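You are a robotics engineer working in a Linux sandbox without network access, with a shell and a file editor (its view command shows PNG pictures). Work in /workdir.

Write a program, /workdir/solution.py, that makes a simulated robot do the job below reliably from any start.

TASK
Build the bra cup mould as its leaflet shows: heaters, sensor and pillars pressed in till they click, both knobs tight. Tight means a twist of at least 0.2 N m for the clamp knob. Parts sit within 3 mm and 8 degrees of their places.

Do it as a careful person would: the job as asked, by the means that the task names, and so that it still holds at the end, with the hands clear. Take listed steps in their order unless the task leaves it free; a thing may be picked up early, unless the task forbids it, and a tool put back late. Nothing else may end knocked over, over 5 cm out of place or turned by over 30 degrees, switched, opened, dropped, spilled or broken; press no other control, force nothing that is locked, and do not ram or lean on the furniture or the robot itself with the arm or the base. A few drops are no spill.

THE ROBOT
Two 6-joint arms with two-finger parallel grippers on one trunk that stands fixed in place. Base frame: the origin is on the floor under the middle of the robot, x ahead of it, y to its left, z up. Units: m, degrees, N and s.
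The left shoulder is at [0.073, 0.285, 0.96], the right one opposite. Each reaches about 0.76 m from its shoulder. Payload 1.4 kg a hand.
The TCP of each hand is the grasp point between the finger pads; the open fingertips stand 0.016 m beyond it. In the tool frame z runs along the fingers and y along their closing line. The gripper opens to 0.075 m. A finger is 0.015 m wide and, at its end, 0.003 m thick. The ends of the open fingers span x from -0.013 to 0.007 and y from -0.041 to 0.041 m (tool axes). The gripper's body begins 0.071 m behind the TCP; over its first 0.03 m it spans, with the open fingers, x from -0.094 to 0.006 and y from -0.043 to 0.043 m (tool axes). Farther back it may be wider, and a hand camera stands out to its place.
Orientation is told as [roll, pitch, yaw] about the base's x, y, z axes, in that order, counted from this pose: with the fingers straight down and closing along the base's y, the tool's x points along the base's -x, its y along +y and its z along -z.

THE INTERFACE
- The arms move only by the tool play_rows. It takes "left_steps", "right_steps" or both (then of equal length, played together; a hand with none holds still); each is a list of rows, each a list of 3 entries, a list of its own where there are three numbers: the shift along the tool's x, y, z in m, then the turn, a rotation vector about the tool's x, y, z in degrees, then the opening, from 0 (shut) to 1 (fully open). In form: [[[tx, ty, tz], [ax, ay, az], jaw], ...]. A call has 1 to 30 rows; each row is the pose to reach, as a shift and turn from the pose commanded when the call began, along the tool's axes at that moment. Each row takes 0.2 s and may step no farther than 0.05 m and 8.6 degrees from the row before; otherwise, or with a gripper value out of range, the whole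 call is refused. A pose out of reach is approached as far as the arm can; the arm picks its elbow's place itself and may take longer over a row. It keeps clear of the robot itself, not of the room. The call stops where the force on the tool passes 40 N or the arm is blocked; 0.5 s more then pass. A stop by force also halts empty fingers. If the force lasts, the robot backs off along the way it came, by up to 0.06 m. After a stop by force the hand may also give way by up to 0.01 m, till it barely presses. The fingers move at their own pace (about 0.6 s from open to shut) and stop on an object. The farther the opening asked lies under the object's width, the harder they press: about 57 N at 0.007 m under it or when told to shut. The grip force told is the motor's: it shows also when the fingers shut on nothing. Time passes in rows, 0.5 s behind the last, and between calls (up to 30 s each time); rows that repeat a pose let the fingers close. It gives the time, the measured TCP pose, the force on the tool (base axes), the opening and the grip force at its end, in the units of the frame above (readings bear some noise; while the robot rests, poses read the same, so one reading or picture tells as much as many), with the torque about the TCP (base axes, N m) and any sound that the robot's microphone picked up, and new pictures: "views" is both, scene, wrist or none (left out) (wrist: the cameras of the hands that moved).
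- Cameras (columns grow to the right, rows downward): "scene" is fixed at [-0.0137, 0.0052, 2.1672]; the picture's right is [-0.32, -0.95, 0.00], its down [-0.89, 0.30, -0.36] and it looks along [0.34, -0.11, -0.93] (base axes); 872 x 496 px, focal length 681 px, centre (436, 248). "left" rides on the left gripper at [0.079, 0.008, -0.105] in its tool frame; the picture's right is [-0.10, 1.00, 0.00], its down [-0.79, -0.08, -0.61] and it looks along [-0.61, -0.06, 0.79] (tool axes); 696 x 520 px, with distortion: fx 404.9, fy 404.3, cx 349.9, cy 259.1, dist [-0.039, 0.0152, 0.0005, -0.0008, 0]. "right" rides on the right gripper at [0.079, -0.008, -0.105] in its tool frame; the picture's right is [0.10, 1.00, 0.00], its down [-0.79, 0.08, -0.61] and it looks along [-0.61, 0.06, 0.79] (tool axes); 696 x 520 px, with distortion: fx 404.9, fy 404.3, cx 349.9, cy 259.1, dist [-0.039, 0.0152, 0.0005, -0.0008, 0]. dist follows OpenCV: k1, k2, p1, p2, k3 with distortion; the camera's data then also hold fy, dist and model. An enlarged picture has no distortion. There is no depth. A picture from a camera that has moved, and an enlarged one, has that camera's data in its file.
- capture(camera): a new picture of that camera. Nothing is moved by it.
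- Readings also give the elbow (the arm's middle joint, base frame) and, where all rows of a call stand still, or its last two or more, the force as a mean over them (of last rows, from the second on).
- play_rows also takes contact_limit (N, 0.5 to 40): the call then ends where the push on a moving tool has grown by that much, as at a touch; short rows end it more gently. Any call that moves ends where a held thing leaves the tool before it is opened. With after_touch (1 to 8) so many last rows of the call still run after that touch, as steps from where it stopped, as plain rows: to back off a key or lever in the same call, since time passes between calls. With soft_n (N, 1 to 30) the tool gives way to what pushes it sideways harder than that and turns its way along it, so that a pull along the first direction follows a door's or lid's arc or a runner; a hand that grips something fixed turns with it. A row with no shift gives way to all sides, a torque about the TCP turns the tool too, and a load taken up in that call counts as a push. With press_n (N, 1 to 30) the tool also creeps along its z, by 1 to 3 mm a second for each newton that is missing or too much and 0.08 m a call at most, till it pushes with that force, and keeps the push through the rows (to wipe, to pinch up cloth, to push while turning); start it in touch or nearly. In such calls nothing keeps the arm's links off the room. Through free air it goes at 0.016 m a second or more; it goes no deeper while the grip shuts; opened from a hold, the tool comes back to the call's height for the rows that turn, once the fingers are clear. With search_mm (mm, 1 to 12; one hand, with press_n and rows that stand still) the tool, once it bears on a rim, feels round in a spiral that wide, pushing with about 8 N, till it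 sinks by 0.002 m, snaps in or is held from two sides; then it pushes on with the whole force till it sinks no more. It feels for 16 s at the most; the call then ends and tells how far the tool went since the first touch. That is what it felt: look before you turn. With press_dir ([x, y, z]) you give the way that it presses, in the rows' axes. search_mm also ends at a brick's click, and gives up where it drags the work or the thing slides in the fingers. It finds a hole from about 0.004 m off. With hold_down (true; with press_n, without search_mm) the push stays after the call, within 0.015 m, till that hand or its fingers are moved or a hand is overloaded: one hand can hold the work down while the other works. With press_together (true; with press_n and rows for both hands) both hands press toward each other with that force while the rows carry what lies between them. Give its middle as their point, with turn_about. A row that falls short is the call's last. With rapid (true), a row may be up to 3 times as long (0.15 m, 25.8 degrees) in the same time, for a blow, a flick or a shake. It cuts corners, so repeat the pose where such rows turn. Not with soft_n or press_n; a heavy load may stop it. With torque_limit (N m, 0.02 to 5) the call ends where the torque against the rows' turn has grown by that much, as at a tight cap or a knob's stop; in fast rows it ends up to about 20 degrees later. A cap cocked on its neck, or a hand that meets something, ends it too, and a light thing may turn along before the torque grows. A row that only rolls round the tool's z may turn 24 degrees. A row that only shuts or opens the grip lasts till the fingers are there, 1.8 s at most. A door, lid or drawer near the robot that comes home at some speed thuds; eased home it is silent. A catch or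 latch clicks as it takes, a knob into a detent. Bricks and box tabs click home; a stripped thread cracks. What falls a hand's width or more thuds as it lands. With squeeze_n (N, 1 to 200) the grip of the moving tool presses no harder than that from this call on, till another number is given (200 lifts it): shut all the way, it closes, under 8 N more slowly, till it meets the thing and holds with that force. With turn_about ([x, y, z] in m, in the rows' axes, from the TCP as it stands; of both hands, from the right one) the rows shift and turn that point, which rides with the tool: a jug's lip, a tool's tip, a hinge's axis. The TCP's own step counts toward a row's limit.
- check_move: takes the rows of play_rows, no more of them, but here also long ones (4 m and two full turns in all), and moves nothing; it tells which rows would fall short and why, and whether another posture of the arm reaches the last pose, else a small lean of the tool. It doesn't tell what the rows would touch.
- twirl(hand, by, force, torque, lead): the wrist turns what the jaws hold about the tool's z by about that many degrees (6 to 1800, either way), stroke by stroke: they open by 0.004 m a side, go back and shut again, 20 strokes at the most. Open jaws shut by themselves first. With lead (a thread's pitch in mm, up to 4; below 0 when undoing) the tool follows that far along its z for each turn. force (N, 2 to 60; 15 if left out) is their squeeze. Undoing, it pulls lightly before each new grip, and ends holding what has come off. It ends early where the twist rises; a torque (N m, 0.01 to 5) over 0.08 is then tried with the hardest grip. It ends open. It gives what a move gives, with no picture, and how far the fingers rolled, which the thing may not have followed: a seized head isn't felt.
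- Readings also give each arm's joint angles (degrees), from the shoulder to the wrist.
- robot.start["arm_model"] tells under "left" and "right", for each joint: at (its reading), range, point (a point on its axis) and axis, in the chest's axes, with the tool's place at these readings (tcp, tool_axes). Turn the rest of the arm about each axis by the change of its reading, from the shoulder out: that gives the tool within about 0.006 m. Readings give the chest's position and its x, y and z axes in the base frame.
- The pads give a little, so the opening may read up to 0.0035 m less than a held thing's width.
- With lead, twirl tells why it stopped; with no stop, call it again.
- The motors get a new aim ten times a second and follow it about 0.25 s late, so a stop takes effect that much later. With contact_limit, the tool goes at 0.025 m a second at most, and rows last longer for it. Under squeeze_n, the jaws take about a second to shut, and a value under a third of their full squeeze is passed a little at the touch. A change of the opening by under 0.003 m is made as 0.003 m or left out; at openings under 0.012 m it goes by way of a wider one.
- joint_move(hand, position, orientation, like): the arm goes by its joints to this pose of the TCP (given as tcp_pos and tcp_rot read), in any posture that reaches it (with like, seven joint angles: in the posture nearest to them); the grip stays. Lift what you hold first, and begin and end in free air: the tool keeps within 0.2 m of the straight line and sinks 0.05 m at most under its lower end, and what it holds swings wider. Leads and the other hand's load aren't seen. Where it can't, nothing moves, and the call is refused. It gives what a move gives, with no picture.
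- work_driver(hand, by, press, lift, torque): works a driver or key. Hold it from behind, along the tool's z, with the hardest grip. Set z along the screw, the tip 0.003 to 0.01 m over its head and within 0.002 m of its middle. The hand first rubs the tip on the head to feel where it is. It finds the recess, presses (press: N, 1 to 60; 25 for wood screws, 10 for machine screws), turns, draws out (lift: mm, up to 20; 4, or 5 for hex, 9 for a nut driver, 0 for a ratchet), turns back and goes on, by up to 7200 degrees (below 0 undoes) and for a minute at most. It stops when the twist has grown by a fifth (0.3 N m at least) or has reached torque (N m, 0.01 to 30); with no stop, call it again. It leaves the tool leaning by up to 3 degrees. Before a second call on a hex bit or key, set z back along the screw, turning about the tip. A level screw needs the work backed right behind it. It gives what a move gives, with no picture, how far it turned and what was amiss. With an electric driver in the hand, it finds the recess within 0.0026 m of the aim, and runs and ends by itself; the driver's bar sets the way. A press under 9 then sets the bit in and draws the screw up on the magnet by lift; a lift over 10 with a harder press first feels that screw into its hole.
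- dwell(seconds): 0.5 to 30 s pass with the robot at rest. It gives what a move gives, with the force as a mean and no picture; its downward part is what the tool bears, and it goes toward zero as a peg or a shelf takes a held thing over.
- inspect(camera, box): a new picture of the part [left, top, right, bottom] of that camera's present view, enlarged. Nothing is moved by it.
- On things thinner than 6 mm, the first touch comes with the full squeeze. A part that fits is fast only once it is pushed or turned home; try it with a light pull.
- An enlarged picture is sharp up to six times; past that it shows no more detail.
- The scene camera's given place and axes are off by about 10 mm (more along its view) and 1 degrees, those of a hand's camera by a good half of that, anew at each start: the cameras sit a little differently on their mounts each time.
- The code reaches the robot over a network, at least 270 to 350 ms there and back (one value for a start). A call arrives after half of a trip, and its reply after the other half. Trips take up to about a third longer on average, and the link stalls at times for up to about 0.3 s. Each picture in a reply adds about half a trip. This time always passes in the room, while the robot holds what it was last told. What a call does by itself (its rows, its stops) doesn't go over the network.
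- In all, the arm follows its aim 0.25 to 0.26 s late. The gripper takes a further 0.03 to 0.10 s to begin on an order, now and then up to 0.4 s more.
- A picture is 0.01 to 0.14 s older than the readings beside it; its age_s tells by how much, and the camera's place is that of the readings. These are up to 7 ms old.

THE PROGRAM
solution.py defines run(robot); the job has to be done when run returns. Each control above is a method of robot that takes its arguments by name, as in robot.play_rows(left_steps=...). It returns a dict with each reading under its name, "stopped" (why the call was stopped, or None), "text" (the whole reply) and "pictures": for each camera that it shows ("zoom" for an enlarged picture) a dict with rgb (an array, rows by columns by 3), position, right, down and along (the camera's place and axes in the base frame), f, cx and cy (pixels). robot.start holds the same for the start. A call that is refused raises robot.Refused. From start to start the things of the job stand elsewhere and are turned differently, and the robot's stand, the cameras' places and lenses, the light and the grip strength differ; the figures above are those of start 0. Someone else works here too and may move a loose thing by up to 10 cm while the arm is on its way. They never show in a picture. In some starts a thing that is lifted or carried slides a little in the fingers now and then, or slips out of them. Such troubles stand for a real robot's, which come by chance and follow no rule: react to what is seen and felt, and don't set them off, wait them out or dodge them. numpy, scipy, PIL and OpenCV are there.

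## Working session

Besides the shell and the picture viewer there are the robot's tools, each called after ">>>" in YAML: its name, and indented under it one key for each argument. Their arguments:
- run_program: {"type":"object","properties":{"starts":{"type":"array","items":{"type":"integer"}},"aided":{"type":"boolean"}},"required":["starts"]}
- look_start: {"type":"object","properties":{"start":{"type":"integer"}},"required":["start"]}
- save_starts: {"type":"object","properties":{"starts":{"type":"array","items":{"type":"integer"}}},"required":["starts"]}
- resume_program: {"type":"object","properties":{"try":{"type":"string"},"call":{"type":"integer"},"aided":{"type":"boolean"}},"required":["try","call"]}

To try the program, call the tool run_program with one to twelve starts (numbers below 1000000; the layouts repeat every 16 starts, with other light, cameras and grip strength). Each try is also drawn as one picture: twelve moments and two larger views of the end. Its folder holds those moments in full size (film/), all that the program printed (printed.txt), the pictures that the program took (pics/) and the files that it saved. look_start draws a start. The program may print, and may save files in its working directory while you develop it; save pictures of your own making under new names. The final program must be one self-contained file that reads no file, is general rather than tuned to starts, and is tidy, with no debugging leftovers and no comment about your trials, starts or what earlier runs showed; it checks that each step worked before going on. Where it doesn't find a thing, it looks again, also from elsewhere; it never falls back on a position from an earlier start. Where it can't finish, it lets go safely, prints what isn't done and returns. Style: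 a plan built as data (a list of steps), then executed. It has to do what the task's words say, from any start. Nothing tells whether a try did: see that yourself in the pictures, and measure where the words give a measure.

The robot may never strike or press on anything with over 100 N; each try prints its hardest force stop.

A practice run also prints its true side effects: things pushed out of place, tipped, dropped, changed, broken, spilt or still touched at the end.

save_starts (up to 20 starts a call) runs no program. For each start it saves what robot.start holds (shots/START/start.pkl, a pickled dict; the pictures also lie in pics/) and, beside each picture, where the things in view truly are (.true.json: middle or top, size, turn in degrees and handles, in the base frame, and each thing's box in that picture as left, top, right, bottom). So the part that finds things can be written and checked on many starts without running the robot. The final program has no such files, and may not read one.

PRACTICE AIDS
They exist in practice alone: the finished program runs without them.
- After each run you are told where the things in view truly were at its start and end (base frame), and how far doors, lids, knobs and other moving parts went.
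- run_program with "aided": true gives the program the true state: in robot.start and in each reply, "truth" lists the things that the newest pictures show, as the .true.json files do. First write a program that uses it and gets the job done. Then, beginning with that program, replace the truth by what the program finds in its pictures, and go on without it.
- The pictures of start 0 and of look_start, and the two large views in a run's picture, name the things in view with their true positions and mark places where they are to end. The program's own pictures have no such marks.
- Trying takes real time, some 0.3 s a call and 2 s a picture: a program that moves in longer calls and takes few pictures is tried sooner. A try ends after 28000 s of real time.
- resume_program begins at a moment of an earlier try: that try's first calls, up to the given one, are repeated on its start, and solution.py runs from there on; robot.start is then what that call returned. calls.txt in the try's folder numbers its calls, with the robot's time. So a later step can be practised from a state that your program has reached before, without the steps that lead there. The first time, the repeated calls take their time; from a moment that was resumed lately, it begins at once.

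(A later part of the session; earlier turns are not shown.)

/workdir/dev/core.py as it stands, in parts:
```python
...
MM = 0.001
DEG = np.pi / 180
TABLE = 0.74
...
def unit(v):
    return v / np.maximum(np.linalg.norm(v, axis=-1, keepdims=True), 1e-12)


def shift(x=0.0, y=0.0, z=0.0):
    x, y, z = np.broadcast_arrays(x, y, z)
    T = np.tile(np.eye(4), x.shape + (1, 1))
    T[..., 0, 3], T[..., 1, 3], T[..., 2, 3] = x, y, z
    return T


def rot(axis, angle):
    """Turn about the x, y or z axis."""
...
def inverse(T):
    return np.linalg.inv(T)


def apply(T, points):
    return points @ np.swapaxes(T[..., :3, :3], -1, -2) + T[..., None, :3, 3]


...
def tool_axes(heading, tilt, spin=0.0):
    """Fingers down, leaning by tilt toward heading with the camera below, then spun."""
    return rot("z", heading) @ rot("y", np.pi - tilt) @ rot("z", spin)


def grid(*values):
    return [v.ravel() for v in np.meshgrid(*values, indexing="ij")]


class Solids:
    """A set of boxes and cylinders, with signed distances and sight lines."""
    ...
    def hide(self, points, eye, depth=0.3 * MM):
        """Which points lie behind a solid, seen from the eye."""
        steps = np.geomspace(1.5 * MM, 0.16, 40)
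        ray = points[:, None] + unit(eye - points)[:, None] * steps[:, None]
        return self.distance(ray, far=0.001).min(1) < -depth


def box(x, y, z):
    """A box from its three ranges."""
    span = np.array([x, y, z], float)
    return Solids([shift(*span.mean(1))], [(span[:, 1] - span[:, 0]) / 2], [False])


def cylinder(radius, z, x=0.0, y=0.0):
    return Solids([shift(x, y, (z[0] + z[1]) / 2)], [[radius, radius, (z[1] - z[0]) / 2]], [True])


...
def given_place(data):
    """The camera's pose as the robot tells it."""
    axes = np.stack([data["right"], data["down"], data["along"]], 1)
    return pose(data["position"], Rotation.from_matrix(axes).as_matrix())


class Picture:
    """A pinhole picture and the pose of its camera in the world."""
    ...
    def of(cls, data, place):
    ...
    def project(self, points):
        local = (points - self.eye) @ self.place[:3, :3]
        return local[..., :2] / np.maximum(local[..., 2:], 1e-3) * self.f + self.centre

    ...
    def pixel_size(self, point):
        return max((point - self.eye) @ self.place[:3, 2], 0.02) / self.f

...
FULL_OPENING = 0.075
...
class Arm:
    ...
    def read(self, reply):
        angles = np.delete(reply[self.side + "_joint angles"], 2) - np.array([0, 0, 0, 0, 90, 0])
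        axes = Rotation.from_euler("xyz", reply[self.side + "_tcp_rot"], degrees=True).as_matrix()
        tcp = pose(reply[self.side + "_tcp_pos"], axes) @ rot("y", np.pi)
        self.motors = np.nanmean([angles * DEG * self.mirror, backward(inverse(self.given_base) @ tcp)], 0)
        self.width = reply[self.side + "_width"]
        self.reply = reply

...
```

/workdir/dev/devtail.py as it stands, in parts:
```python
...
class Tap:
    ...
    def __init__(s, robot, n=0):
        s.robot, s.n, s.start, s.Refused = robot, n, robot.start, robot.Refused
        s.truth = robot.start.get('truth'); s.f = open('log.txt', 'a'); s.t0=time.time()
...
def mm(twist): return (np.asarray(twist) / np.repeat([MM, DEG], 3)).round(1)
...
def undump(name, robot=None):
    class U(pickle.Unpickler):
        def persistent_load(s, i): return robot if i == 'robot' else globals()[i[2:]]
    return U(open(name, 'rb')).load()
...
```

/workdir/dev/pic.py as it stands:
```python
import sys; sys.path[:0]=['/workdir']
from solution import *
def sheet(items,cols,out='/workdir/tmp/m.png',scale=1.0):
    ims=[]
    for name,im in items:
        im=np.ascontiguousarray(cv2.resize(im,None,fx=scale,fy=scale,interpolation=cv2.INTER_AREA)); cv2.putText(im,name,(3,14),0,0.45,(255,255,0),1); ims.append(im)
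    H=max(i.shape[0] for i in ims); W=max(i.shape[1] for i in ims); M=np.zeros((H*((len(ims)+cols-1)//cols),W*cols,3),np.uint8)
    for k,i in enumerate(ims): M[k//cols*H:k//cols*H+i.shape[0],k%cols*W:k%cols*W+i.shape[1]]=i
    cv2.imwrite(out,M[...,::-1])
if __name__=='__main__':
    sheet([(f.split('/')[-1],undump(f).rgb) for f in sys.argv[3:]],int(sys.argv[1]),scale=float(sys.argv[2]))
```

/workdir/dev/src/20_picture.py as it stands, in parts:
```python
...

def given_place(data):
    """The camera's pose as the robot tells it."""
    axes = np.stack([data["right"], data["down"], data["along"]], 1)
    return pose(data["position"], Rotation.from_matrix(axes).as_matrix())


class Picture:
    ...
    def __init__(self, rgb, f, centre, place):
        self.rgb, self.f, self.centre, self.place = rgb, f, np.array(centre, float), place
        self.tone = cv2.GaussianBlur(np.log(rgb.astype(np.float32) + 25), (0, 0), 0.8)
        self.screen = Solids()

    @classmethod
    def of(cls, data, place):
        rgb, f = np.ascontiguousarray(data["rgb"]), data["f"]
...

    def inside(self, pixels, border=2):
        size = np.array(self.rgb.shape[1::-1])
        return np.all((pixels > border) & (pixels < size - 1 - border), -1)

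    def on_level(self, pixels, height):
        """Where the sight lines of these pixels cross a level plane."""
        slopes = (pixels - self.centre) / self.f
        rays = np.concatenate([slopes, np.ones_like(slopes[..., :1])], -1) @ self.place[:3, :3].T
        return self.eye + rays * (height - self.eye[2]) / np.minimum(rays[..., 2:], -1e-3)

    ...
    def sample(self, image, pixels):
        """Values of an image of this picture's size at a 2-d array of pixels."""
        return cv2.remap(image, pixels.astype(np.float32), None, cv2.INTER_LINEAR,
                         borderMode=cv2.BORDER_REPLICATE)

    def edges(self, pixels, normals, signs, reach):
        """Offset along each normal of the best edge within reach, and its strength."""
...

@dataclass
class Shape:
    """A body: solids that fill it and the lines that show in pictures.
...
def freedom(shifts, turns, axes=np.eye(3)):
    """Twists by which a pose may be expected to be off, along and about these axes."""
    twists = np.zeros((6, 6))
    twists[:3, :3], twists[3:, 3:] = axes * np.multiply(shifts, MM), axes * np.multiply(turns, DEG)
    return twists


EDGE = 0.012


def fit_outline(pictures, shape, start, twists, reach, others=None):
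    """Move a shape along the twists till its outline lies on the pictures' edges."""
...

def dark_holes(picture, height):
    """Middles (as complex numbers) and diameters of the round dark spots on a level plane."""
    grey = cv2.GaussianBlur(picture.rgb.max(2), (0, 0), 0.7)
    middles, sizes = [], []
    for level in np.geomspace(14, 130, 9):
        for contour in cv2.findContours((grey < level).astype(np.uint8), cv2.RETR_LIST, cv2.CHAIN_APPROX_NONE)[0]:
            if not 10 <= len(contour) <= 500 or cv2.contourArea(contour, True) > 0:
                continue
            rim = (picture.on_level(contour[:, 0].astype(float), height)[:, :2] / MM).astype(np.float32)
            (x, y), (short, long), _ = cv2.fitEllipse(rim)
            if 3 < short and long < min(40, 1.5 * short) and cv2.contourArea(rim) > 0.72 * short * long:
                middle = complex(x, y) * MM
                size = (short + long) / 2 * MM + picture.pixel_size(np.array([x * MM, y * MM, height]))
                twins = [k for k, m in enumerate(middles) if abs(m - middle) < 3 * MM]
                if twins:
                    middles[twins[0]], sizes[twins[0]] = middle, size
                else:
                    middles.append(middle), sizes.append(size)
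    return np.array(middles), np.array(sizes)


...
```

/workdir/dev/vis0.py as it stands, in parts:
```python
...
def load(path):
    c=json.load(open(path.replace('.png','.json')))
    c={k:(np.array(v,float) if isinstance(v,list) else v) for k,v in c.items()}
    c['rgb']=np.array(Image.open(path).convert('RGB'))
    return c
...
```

```bash
cd /workdir && cat runs/019_start5/log.txt | cut -c1-330;  grep " l n" runs/018_start5/log.txt | cut -c1-100 | head -6
```

```text
motors [ -31.01   30.73   86.64    8.61   41.91 -117.1 ]
eft hand out of reach, approached as far as the arm can: row 3 (row 3: joint 6 at its end (1 is at the shoulder); short by 0.018 m and 6.0 degrees)
right_tcp_pos: [0.2641, -0.2955, 1.0892]
right_tcp_rot: [0.4, -26.3, 2.1]
right_wrist_force: [0.2, -0.5, 0.2]
right_torque: [0.0, -0.01, 0.01]
right_width: 0.075
right_grasp_force: 0.0
right_joint angles: [0.7, -23.2, 0.0, 98.2, 78.7, 88.9, -1.3]
right_elbow: [-0.0239, -0.3012, 1.203]
left joints allow a turn about the tool's z of: [240.0, 0.0]
chest position: [0.0002, -0.0001, 0.9601]
chest axes: [[1.0, 0.0, 0.0], [0.0, 1.0, 0.0], [0.0, 0.0, 1.0]]
   #1 t130.9 joint_move l n0 p[0.459, -0.1048, 1.0423] F[1.0, -0.1, -0.6] w0.075 g0.0 
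motors [ -31.11   30.82   86.56    8.75   41.91 -117.07]
40 [ -31.11   54.1    40.     32.02   41.91 -117.07] every row is in reach
34 [ -31.11   57.1    34.     35.02   41.91 -117.07] every row is in reach
30 [ -31.11   59.1    30.     37.02   41.91 -117.07] every row is in reach
26 [ -31.11   61.1    26.     39.02   41.91 -117.07] every row is in reach
22 [ -31.11   63.1    22.     41.02   41.91 -117.07] every row is in reach
18 [ -31.11   65.1    18.     43.02   41.91 -117.07] every row is in reach
   #2 t1.9 joint_move l n0 p[0.2702, -0.0379, 0.9637] F[-0.3, 0.0, 0.9] w0.075 g0.0  
   #3 t7.4 play_rows l n23 p[0.2835, 0.2566, 1.0819] F[2.0, -1.0, 3.1] w0.075 g0.1  
   #4 t9.4 play_rows l n6 p[0.2512, 0.3004, 1.0834] F[1.3, -0.2, 1.6] w0.075 g0.0  
   #41 t108.6 play_rows l n28 p[0.3613, 0.0219, 1.0092] F[-1.6, 1.4, -0.4] w0.075 g0.1  
   #42 t111.2 play_rows l n9 p[0.4107, -0.0396, 0.9274] F[-3.1, 1.6, 0.2] w0.075 g0.1  
   #44 t116.1 play_rows l n17 p[0.4244, -0.1014, 0.9476] F[2.3, -5.5, 0.3] w0.075 g0.1  
```

```bash
cd /workdir
python3 dev/pic.py 3 0.7 runs/018_start15/v?.pic
```

```text
(no output)
```

View /workdir/tmp/m.png

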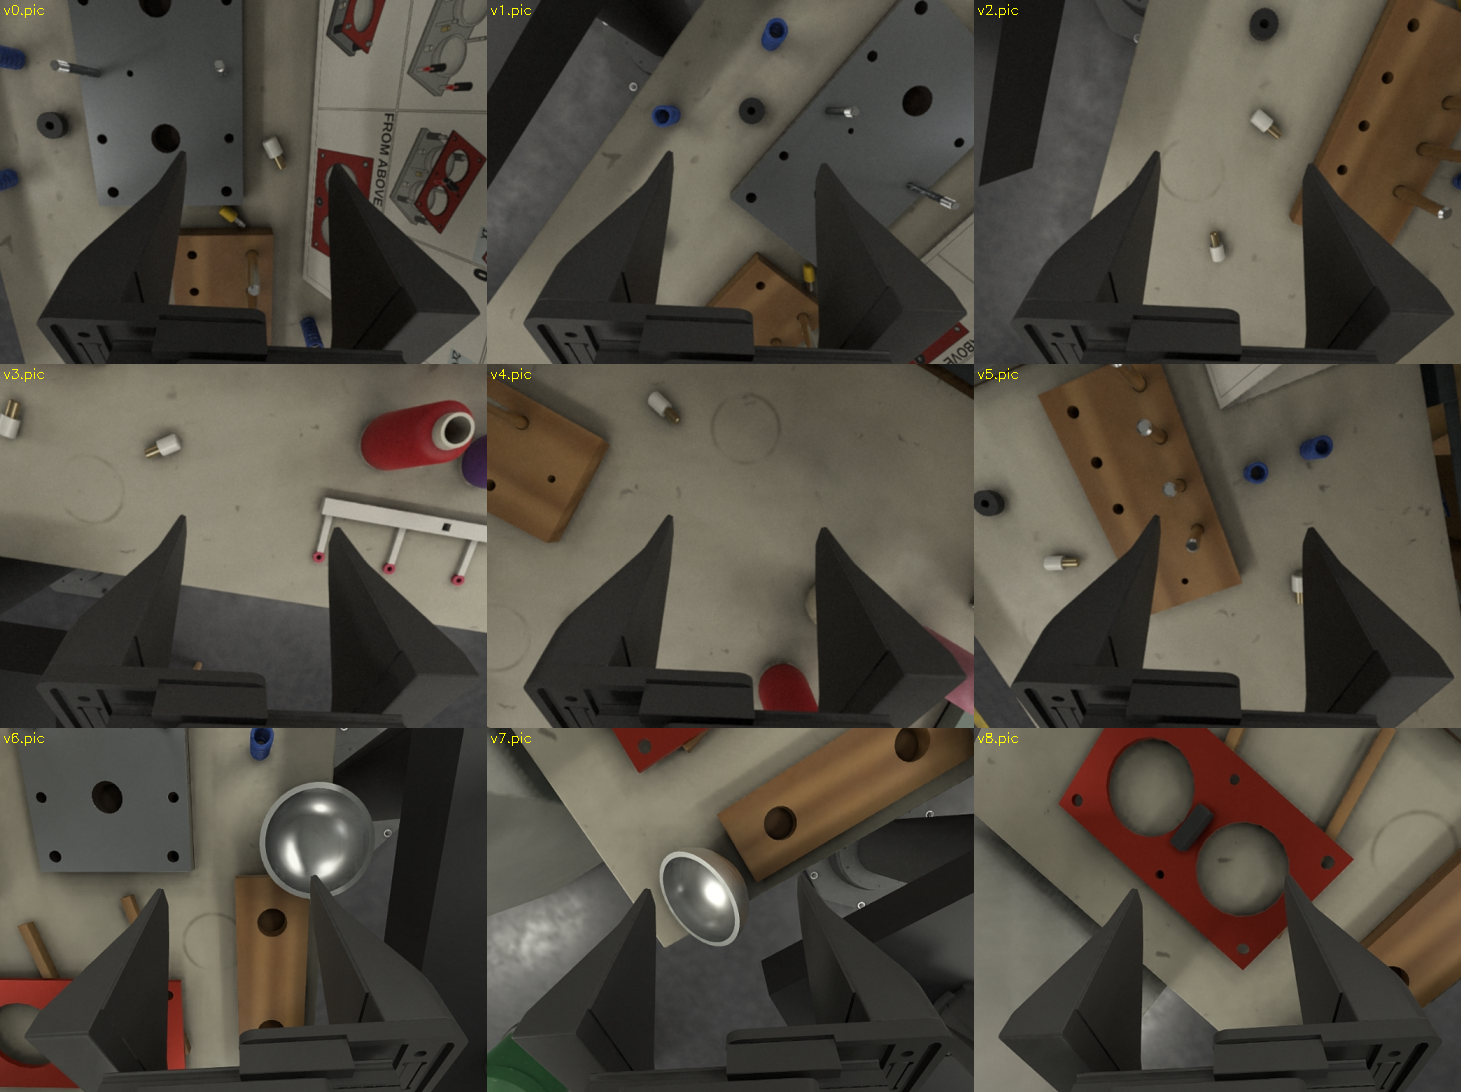

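```bash
cd /workdir && cat > dev/data.py <<'EOF'
import sys,glob,os; sys.path[:0]=['/workdir','/workdir/dev']
from pic import *
def rundir(s): return f'/workdir/runs/{"017" if s in (1,2,4,7) else "018"}_start{s}'
def survey(s):
    d=rundir(s); pics=[undump(f) for f in sorted(glob.glob(d+'/v?.pic'))]
    for p in pics: p.__init__(p.rgb,p.f,p.centre,p.place) if False else None
    cps=glob.glob(d+'/cp*.pkl'); return pics,(undump(cps[0]) if cps else None)
def crop(p,P,size,out=300):
    u=p.project(np.array(P)); h=size/p.pixel_size(np.array(P))/2; k=out/2/h
    return cv2.warpAffine(p.rgb,np.array([[k,0,out/2-k*u[0]],[0,k,out/2-k*u[1]]]),(out,out),flags=cv2.INTER_CUBIC)
EOF
cd dev; python3 - <<'EOF'
from data import *
items=[]
for s,P in ((6,(.324,.423)),(14,(.489,.411)),(8,(.295,.561)),(10,(.323,.36)),(8,(.334,.222)),(14,(.395,.148)),(9,(.405,.244)),(0,(.336,.057)),(13,(.254,.343)),(1,(.383,.288))):
    pics,B=survey(s); P=np.array([*P,.77])
    for k,p in enumerate(pics):
        u=p.project(P)
        if 40<u[0]<656 and 40<u[1]<260: items.append((f'{s} v{k}',crop(p,P,.17,260)))
sheet(items[:15],5)
EOF
```

```text
(no output)
```

View /workdir/tmp/m.png

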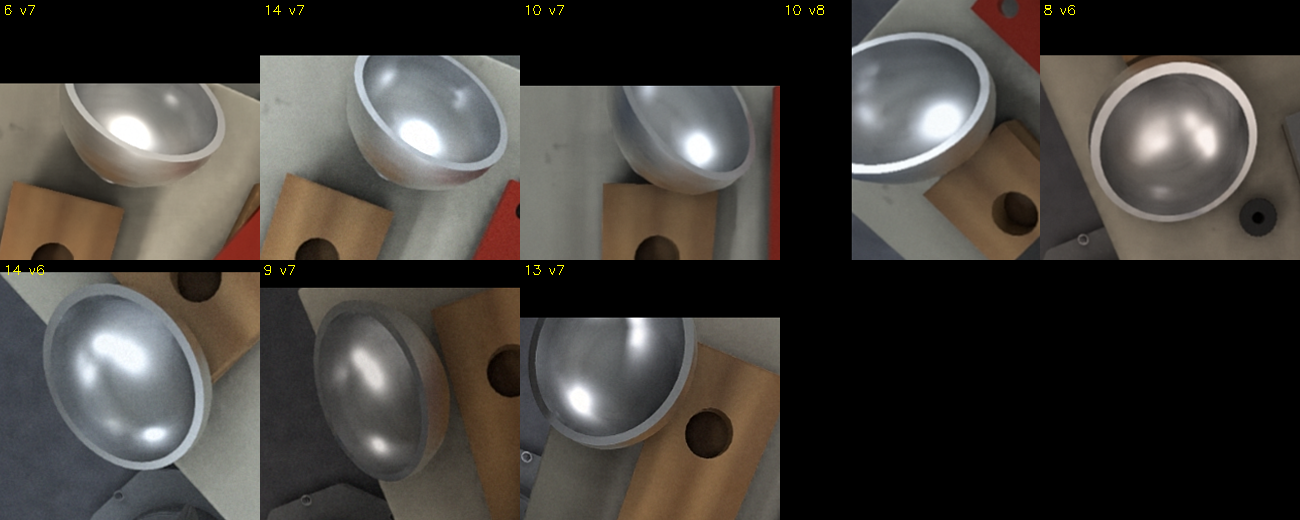

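```bash
cd /workdir/dev && python3 - <<'EOF'
from data import *
import vis0
items=[]
for s,P in ((6,(.324,.423)),(14,(.489,.411)),(15,(.247,.439))):
    d=glob.glob(f'/workdir/runs/0[01][09]_start{s}')[0]; P=np.array([*P,.77]); best=None
    for f in glob.glob(d+'/pics/*.png'):
        c=vis0.load(f)
        if c['f']<900: continue
        p=Picture.of(c,given_place(c)); u=p.project(P)
        m=min(u[0],872-u[0],u[1],496-u[1])
        if best is None or m>best[0]: best=(m,p)
    items.append((f'{s}',crop(best[1],P,.15,400)))
for f in sorted(glob.glob('/workdir/runs/012_start13/*.pic')):
    if 'die' in f: items.append((f.split('/')[-1],cv2.resize(undump(f).rgb,(535,400))))
sheet(items[:6],3)
EOF
ls ../runs/012_start13/*.pic | xargs -n1 basename | tr '\n' ' '
```

```text
die0.pic die40.pic die60.pic dieb0.pic dieb40.pic dierack0.pic dierack40.pic dierack60.pic frame0.pic frame40.pic frame60.pic hand0_0.pic hand0_75.pic hand1_0.pic hand1_75.pic heater0.pic heater40.pic heater60.pic knob0.pic knob40.pic knob60.pic own0.pic own75.pic pillar0.pic pillar40.pic pillar60.pic rack0.pic rack40.pic rack60.pic sensor0.pic sensor40.pic sensor60.pic spring0.pic spring40.pic spring60.pic stud0.pic stud40.pic stud60.pic 
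```

View /workdir/tmp/m.png

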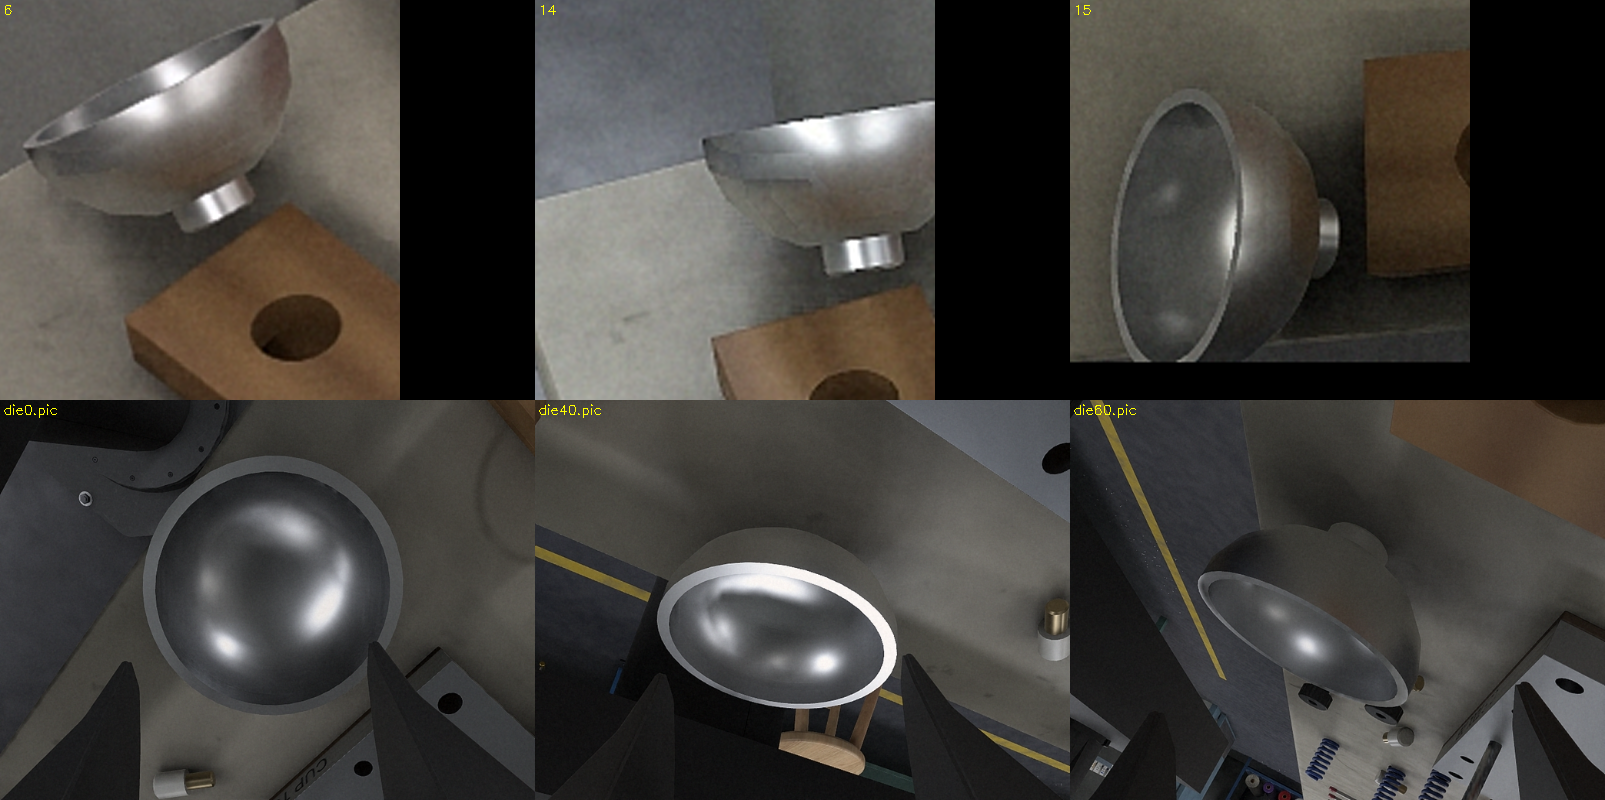

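```bash
cd /workdir && cat dev/build.py; python3 - <<'EOF'
p='dev/src/20_picture.py'; s=open(p).read()
a=s.index("@dataclass\nclass Shape"); b=s.index("@dataclass\nclass Fit")
s=s[:a].rstrip()+'''

    def cover(self, solids):
        """Take the parts of the picture that lie behind these boxes out of sight."""
        self.screen += solids
        for T, half in zip(solids.poses, solids.halves):
            corners = apply(T, np.stack(grid(*[np.linspace(-h, h, 5) for h in half]), 1))
            corners = corners[(corners - self.eye) @ self.place[:3, 2] > 0.02]
            if len(corners):
                cv2.fillConvexPoly(self.clear, cv2.convexHull(self.project(corners).astype(np.int32)), 0)

    def edge_maps(self, slack):
        """For eight directions, how plainly an edge runs that way within some pixels."""
        if slack not in self.maps:
            across, down = (cv2.Sobel(self.tone, -1, *order) / 8 for order in ((1, 0), (0, 1)))
            xx, xy, yy = (np.mean(a * b, 2) for a, b in ((across, across), (across, down), (down, down)))
            strength = np.clip(np.sqrt(xx + yy) / (3 * EDGE), 0, 1)
            maps = []
            for k in range(8):
                c, s = np.float32([np.cos(k * np.pi / 8), np.sin(k * np.pi / 8)])
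                plain = strength * ((s * s * xx - 2 * s * c * xy + c * c * yy) / (xx + yy + 1e-9)) ** 8
                maps.append(sum(cv2.dilate(plain, disc(r)) for r in (slack // 2, slack)) / 2)
            self.maps[slack] = np.array(maps) - 0.5 * np.mean(maps, 0)
        return self.maps[slack]


def disc(radius):
    return cv2.getStructuringElement(cv2.MORPH_ELLIPSE, (2 * radius + 1, 2 * radius + 1))


@dataclass
class Shape:
    """A body: solids that fill it and the lines that show in pictures.

    rings are (x, y, z, radius, sign) about the z axis, with sign 1 where they are darker inside.
    cones are (x, y, z0, radius0, z1, radius1) and show by their flanks. lines are pairs of points.
    """
    solids: Solids
    rings: list = field(default_factory=list)
    cones: list = field(default_factory=list)
    lines: list = field(default_factory=list)

    def plus(self, other, at):
        """This shape with another one standing at a point."""
        x, y, z = at
        return Shape(self.solids + other.solids.at(shift(*at)),
                     self.rings + [np.add(ring, (x, y, z, 0, 0)) for ring in other.rings],
                     self.cones + [np.add(cone, (x, y, z, 0, z, 0)) for cone in other.cones],
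                     self.lines + [np.add(line, at) for line in other.lines])

    def outline(self, T, eye, spacing):
        """Points, tangents and contrast signs of the lines at pose T, hidden ones too."""
        eye = apply(inverse(T), eye[None])[0]
        parts = []

        def add_line(a, b):
            count = int(np.clip(np.linalg.norm(b - a) / spacing, 2, 40))
            along = (np.arange(count)[:, None] + 0.5) / count
            parts.append((a + (b - a) * along, np.tile(unit(b - a), (count, 1)), np.zeros(count)))

        for x, y, z, radius, sign in self.rings:
            count = int(np.clip(2 * np.pi * radius / spacing, 12, 96))
            angle = np.arange(count)[:, None] * 2 * np.pi / count
            cos, sin = np.cos(angle), np.sin(angle)
            parts.append(([x, y, z] + radius * (cos * X + sin * Y), cos * Y - sin * X,
                          np.full(count, sign * np.sign(eye[2] - z))))
        for x, y, z0, r0, z1, r1 in self.cones:
            cosine = (r0 + (eye[2] - z0) * (r1 - r0) / (z1 - z0)) / max(np.hypot(eye[0] - x, eye[1] - y), 1e-6)
            if abs(cosine) < 0.9:
                for sense in (-1, 1):
                    angle = np.arctan2(eye[1] - y, eye[0] - x) + sense * np.arccos(cosine)
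                    out = np.array([np.cos(angle), np.sin(angle), 0])
                    add_line([x, y, z0] + r0 * out, [x, y, z1] + r1 * out)
        for a, b in self.lines:
            add_line(np.array(a, float), np.array(b, float))
        points, tangents, signs = (np.concatenate(column) for column in zip(*parts))
        return apply(T, points), tangents @ T[:3, :3].T, signs

    def trace(self, picture, T, others=None):
        """The visible outline at pose T: world points, pixels, normals and signs."""
        points, tangents, signs = self.outline(T, picture.eye, 3 * picture.pixel_size(T[:3, 3]))
        pixels = picture.project(points)
        normals = unit(picture.project(points + 0.1 * MM * tangents) - pixels)[:, ::-1] * [-1, 1]
        seen = picture.sees(pixels)
        seen[seen] = ~self.solids.at(T).hide(points[seen], picture.eye)
        seen[seen] = ~(picture.screen + (others or Solids())).hide(points[seen], picture.eye, -0.9 * MM)
        return points[seen], pixels[seen], normals[seen], signs[seen]


'''+s[b:]
s=s.replace("EDGE = 0.012\n\n\n","")
s=s.replace('def given_place','EDGE = 0.012\n\n\ndef given_place').replace("fitting\n\n\nEDGE","fitting\n\nEDGE")
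s=s.replace("        self.screen = Solids()\n","        self.screen = Solids()\n        self.clear = np.ones(rgb.shape[:2], np.uint8)\n        self.maps = {}\n")
a=s.index("    def inside("); b=s.index("    def on_level")
s=s[:a]+'''    def sees(self, pixels):
        return np.all((pixels > 4) & (pixels < np.array(self.clear.shape[::-1]) - 5), -1)

'''+s[b:]
s=s.replace('''def dark_holes''','''def search_outline(picture, shape, poses, offsets, slack, count):
    """The few shifted poses at which a shape's outline best meets the picture's edges."""
    pixel = picture.pixel_size(poses[0][:3, 3])
    maps, size = picture.edge_maps(int(np.clip(round(slack / pixel), 1, 10))), np.array(picture.clear.shape[::-1])
    scores = []
    for T in poses:
        points, tangents, _ = shape.outline(T, picture.eye, max(4 * pixel, 2 * slack))
        run = picture.project(points + 0.1 * MM * tangents) - picture.project(points)
        directions = np.round(np.arctan2(run[:, 1], run[:, 0]) / (np.pi / 8)).astype(int) % 8
        pixels = picture.project(points + offsets[:, None])
        u, v = np.clip(pixels + 0.5, 0, size - 1).astype(int).transpose(2, 0, 1)
        seen = picture.sees(pixels) * picture.clear[v, u]
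        scores.append(np.sum(maps[directions, v, u] * seen, 1) / (seen.sum(1) + 0.3 * len(points)))
    scores = np.array(scores)
    return [(scores[k].max(), shift(*offsets[scores[k].argmax()]) @ poses[k]) for k in np.argsort(-scores.max(1))[:count]]


def dark_holes''')
open(p,'w').write(s)
EOF
cat > dev/src/40_models.py <<'EOF'
# ------------------------------------------------------------------ the parts


def rectangle(x, y, z):
    corners = [(x, y, z), (-x, y, z), (-x, -y, z), (x, -y, z)]
    return list(zip(corners, corners[1:] + corners[:1]))


def slab(x, y, z, holes=(), dark=1):
    """A block from its half sizes and its range in z, with (x, y, radius) holes; all in mm."""
    x, y, z = x * MM, y * MM, np.multiply(z, MM)
    return Shape(box((-x, x), (-y, y), z), [(a * MM, b * MM, z[1], r * MM, dark) for a, b, r in holes],
                 lines=rectangle(x, y, z[1]))


def turned(profile, rings=None):
    """A round body from its (radius, z) profile and the rings that show, in mm."""
    shape = Shape(Solids(), [(0, 0, z * MM, r * MM, 0) for r, z in rings or profile])
    for (r0, z0), (r1, z1) in itertools.pairwise(np.multiply(profile, MM)):
        if z1 > z0 + 2.5 * MM:
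            shape.cones.append((0, 0, z0, r0, z1, r1))
        if z1 > z0:
            steps = np.linspace((r0, z0), (r1, z1), int(abs(r1 - r0) / (4 * MM)) + 2)
            for low, high in itertools.pairwise(steps):
                shape.solids += cylinder(min(low[0], high[0]), (low[1], high[1]))
    return shape


@dataclass
class Grasp:
    """The tool's pose on a part, the width held, the opening beforehand and a cost."""
    pose: np.ndarray
    width: float
    opening: float
    cost: float = 0.0


def pinch(at, lean, bite, width, cost=0.0, play=16):
    """Fingers that lean about their closing line and reach past a point by bite; in mm and degrees."""
    T = at @ tool_axes(0, lean * DEG) @ shift(-1.0 * MM, 0, (bite - 16) * MM)
    return Grasp(T, width * MM, min((width + play) * MM, FULL_OPENING), cost)


def low_bite(depth, tilt):
    """The bite that takes the fingertips' lowest corner a depth below the point, at a tilt."""
    return (depth - 6 * abs(np.sin(tilt * DEG))) / np.cos(tilt * DEG)


def rod_grasps(radius, height, bite, lying_height):
    """Grasps of a round part: from above while it stands, and by the fingertips while it lies."""
    grasps = []
    for play, cost in ((16, 0.0), (9, 0.4)):
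        grasps += [pinch(shift(z=height * MM), lean, bite, 2 * radius, cost, play) for lean in range(-30, 51, 10)]
        grasps += [pinch(shift(z=lying_height * MM), sense * (90 + tilt), low_bite(radius - 1, tilt), 2 * radius, cost + 0.3, play)
                   for sense in (-1, 1) for tilt in (-50, -45, -40, -25, 0, 25, 45)]
    return grasps


def rest_pose(height, tilt, spot):
    """A part tilted by some degrees, with the point spot of its axis at a height; in mm."""
    return shift(z=height * MM) @ rot("y", tilt * DEG) @ shift(z=-spot * MM)


@dataclass(eq=False)
class Kind:
    """A kind of thing: how it looks, how it may lie about and how it may be held.

    tint names its colour and size is how wide that shows. rests are its poses on a level surface.
    """
    name: str
    count: int
    shape: Shape
    tint: str
    size: float
    rests: list
    grasps: list = field(default_factory=list)
    squeeze: float = 200
    mass: float = 0.0
    round: bool = True

    @property
    def spins(self):
        return rot("z", np.arange(0, 360, 15 if self.round else 180) * DEG)


PLATE_TOP = TABLE + 21 * MM
PILLAR_HOLES = [(62, 122), (62, -122), (-62, 122), (-62, -122)]
HEATER_HOLES = [(66, 64), (66, -64), (-66, 64), (-66, -64)]
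DIE_HOLES = [(0, -64), (0, 64)]
SENSOR_HOLES = [(-30, 0)]
STUDS = [(62, 0), (-62, 0)]
PLATE_HOLES = [(*at, radius) for holes, radius in ((PILLAR_HOLES, 6), (HEATER_HOLES, 5.1), (DIE_HOLES, 15.2), (SENSOR_HOLES, 3.1))
               for at in holes]
PLATE = slab(80, 138, (-21, 0), PLATE_HOLES)
PLATE.solids += cylinder(4 * MM, (0, 66 * MM), x=62 * MM) + cylinder(4 * MM, (0, 66 * MM), x=-62 * MM)

HEATER = Kind("heater", 4, turned([(4, 0), (5, 1), (5, 17), (8, 17), (8, 35.5), (6.5, 37)]), "white", 14 * MM,
              [rest_pose(8, 90, 27), rest_pose(10, 180, 27)], rod_grasps(8, 29, 6, 27))
SENSOR = Kind("sensor", 1, turned([(2, 0), (3, 1), (3, 17), (6.5, 17), (6.5, 35.5), (5, 37)]), "yellow", 12 * MM,
              [rest_pose(6.5, 90, 27), rest_pose(10, 180, 27)], rod_grasps(6.5, 29, 6, 27))
PILLAR = Kind("pillar", 4, turned([(4, 0), (6, 2), (6, 83), (4, 85)]), "", 12 * MM,
              [rest_pose(6, 90, 42.5)], rod_grasps(6, 66, 13, 58), mass=0.07)
SPRING = Kind("spring", 4, turned([(10, 0), (10, 46)], [(10, 0), (10, 46), (6.6, 46)]), "blue", 18 * MM,
              [rest_pose(23, 0, 23), rest_pose(10, 90, 23)], rod_grasps(10, 35, 9, 30), squeeze=25)
KNOB = Kind("knob", 2, turned([(9, 0), (9, 4), (14, 4), (14, 14)], [(14, 4), (14, 14), (4.3, 14)]), "black", 22 * MM,
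            [rest_pose(10, 0, 10)], [pinch(shift(z=9 * MM), lean, low_bite(6.5, lean), 28) for lean in range(-20, 51, 10)], squeeze=30)
DIE = Kind("die", 2, turned([(14.7, 0), (14.7, 11), (26, 14.5), (41, 27.5), (49.5, 41), (52, 56)], [(52, 56), (46.3, 56)]), "", 0.1,
           [rest_pose(*rest, 28) for rest in ((28, 0), (40, 0), (31, 15), (31, 30), (30, 43))],
           [pinch(shift(0, side * 48 * MM, 48 * MM) @ rot("x", -side * 10 * DEG), lean, 9, 6, play=20)
            for side in (-1, 1) for lean in range(-40, 51, 10)], mass=0.2)
FRAME_HOLES = [(*at, radius) for holes, radius in ((PILLAR_HOLES, 6.5), (STUDS, 4.9), (DIE_HOLES, 48.4)) for at in holes]
FRAME = Kind("frame", 1, slab(80, 138, (0, 6), FRAME_HOLES, 0).plus(slab(23, 7.5, (6, 28)), (0, 0, 0)), "red", 0.16,
             [rest_pose(18, 0, 6)],
             [pinch(shift(z=19 * MM) @ rot("z", turn * DEG), lean, low_bite(10, lean), width, cost)
              for turn, width, cost in ((0, 15, 0.0), (90, 46, 0.3)) for lean in range(-30, 51, 10)], mass=0.4, round=False)
RACK_PILLARS = [(35, y) for y in (100, 50, 0, -50)]
RACK_HOLES = {HEATER: [(-35, y) for y in (100, 50, 0, -50)], SENSOR: [(0, -100)], PILLAR: RACK_PILLARS}
RACK = Kind("rack", 1, slab(60, 125, (-22, 0), [(*at, 6.15) for at in RACK_HOLES[HEATER]] + [(0, -100, 4.1)]), "wood", 0.12,
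            [rest_pose(22, 0, 0)], round=False)
DIE_RACK = Kind("die rack", 1, slab(41, 120, (-22, 0), [(0, -70, 16.5), (0, 70, 16.5)]), "wood", 0.07,
                [rest_pose(22, 0, 0)], round=False)
PARTS = (HEATER, SENSOR, PILLAR, DIE, SPRING, FRAME, KNOB)

LEAFLET_LEAN = rot("y", 38.5 * DEG)
LEAFLET = Shape(box((0, 0.004), (-0.21, 0.21), (0, 0.28)).at(LEAFLET_LEAN),
                lines=[apply(LEAFLET_LEAN, np.array(ends)) for ends in (((0, -0.21, 0), (0, 0.21, 0)),
                       ((0, -0.21, 0), (0, -0.21, 0.28)), ((0, 0.21, 0), (0, 0.21, 0.28)))])
ROOM = (box((0.1, 1.2), (-1.5, 1.0), (0.6, TABLE)) + box((-0.2, 0.19), (-0.6, 0.6), (0.6, 0.9))
        + cylinder(0.06, (0.9, 1.0), 0.06, 0.3) + cylinder(0.06, (0.9, 1.0), 0.06, -0.3))
EOF
cat > dev/src/45_finding.py <<'EOF'
# ------------------------------------------------------------------ finding things


def overhead(picture, height, radius=0.3, step=1.5 * MM):
    """Pixels of a grid on a level plane round the picture's middle, and which of them show."""
    middle = picture.on_level(picture.centre * [1, 0.7], height)
    middle = picture.eye + (middle - picture.eye) * min(1.0, 0.5 / np.linalg.norm(middle - picture.eye))
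    x, y = np.meshgrid(*[np.arange(v - radius, v + radius, step) for v in middle[:2]])
    points = np.stack([x, y, np.full(x.shape, height)], -1)
    pixels = picture.project(points)
    steep = picture.eye[2] - height > 0.3 * np.linalg.norm(points - picture.eye, axis=2)
    return points, pixels, picture.sees(pixels) & steep & (picture.sample(picture.clear, pixels) > 0)


def tint_map(tone, shown, tint, table_tone):
    """How much each pixel has of a tint: 1 is just enough."""
    red, green, blue = np.moveaxis(tone - table_tone, -1, 0)
    if tint in ("white", "black"):
        light = (red + green + blue) / 3
        coarse = np.where(shown, light, np.median(light[shown]))[::3, ::3]
        around = cv2.medianBlur(np.clip(128 + 60 * coarse, 0, 255).astype(np.uint8), 15)
        contrast = light - (cv2.resize(around, light.shape[::-1]) - 128.0) / 60
        colourless = np.abs(red - blue) < 0.25
        return colourless * np.clip(contrast / (0.1 if tint == "white" else -0.4), -1, 2.5)
    return np.clip({"blue": (blue - red) / 0.35,
                    "yellow": (green - blue - np.abs(red - green)) / 0.35,
                    "red": (red - green - np.abs(green - blue)) / 0.2,
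                    "wood": np.minimum(red - green, green - blue) / 0.07}[tint], 0, 2.5)


def seeds(picture, kind, table_tone):
    """Pixels at which a thing of this kind may show: by its colour, or else all over."""
    step = max(kind.size / 12, 1.2 * MM)
    points, pixels, shown = overhead(picture, TABLE + kind.rests[0][2, 3].clip(0.01, 0.03), step=step)
    if not shown.any():
        return []
    if not kind.tint:
        every = int(0.07 / step)
        return pixels[::every, ::every][cv2.dilate(shown.astype(np.uint8), disc(every // 3))[::every, ::every] > 0]
    amount = shown * tint_map(picture.sample(picture.tone, pixels), shown, kind.tint, table_tone)
    amount = cv2.GaussianBlur(amount.astype(np.float32), (0, 0), 0.35 * kind.size / step)
    peaks = (amount > 0.8) & (amount >= cv2.dilate(amount, disc(int(1.2 * kind.size / step))))
    return pixels[peaks][np.argsort(-amount[peaks])[:15]]


def slack_of(kind, scale=1.0):
    """How far a thing's pose may be off from where it was thought to lie."""
    if kind is DIE:
        return freedom([4 * scale] * 3, [6 * scale] * 3)
    if kind.round:
        return freedom([3 * scale, 3 * scale, 1.2], [1.5, 1.5, 6 * scale])
    return freedom([4 * scale, 4 * scale, 1.5], [1.5 if kind is FRAME else 0.3] * 2 + [2 * scale])


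def sightings(picture, kind, table_tone, surface, others):
    """Fits of all things of a kind in a picture. surface tells the height of what a pixel shows."""
    small = kind.size < 0.03
    spread, step = (0.036, 0.006) if not kind.tint else (0.0045, 0.00225) if small else (0.072, 0.008)
    step = 0.004 if kind is PILLAR else step
    offsets = np.stack(grid(*[np.arange(-spread, spread + 1e-6, step)] * 2, [0.0]), 1)
    headings = np.arange(0, 360, 15 if kind.round else 4) * DEG
    guesses = []
    for pixel in seeds(picture, kind, table_tone):
        poses = []
        for rest in kind.rests:
            level = surface(pixel, kind, rest)
            if level is not None:
                spot = picture.on_level(pixel, level + spot_height(rest))
                upright = kind.round and abs(rest[2, 2]) > 0.999
                poses += list(shift(*spot[:2], level) @ rot("z", headings[:1] if upright else headings) @ rest)
        if poses:
            guesses += search_outline(picture, kind.shape, poses, offsets, 0.7 * step, 3)
    guesses.sort(key=lambda guess: -guess[0])
    fits = [fit_outline([picture], kind.shape, T, slack_of(kind), 1.2 * step, others)
            for score, T in guesses[:40 if small else 10] if score > 0.15]
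    return sorted(fits, key=lambda fit: -fit.merit)


def spot_height(rest):
    """The height at which a resting thing's axis passes over the origin."""
    return rest[2, 3] - rest[0, 3] * rest[2, 2] / rest[0, 2] if abs(rest[0, 2]) > 0.01 else abs(rest[2, 3])
EOF
```

```text
import sys,glob
parts=[open(f).read().strip('\n') for f in sorted(glob.glob('/workdir/dev/src/*.py'))]
text='\n\n\n'.join(parts)+'\n'
open('/workdir/dev/core.py','w').write(text)
if len(sys.argv)>1: text+='\n\n'+open('/workdir/dev/devtail.py').read()+'\n\n'+open(sys.argv[1]).read()
open('/workdir/solution.py','w').write(text)
print(len(text.splitlines()),'lines')
```

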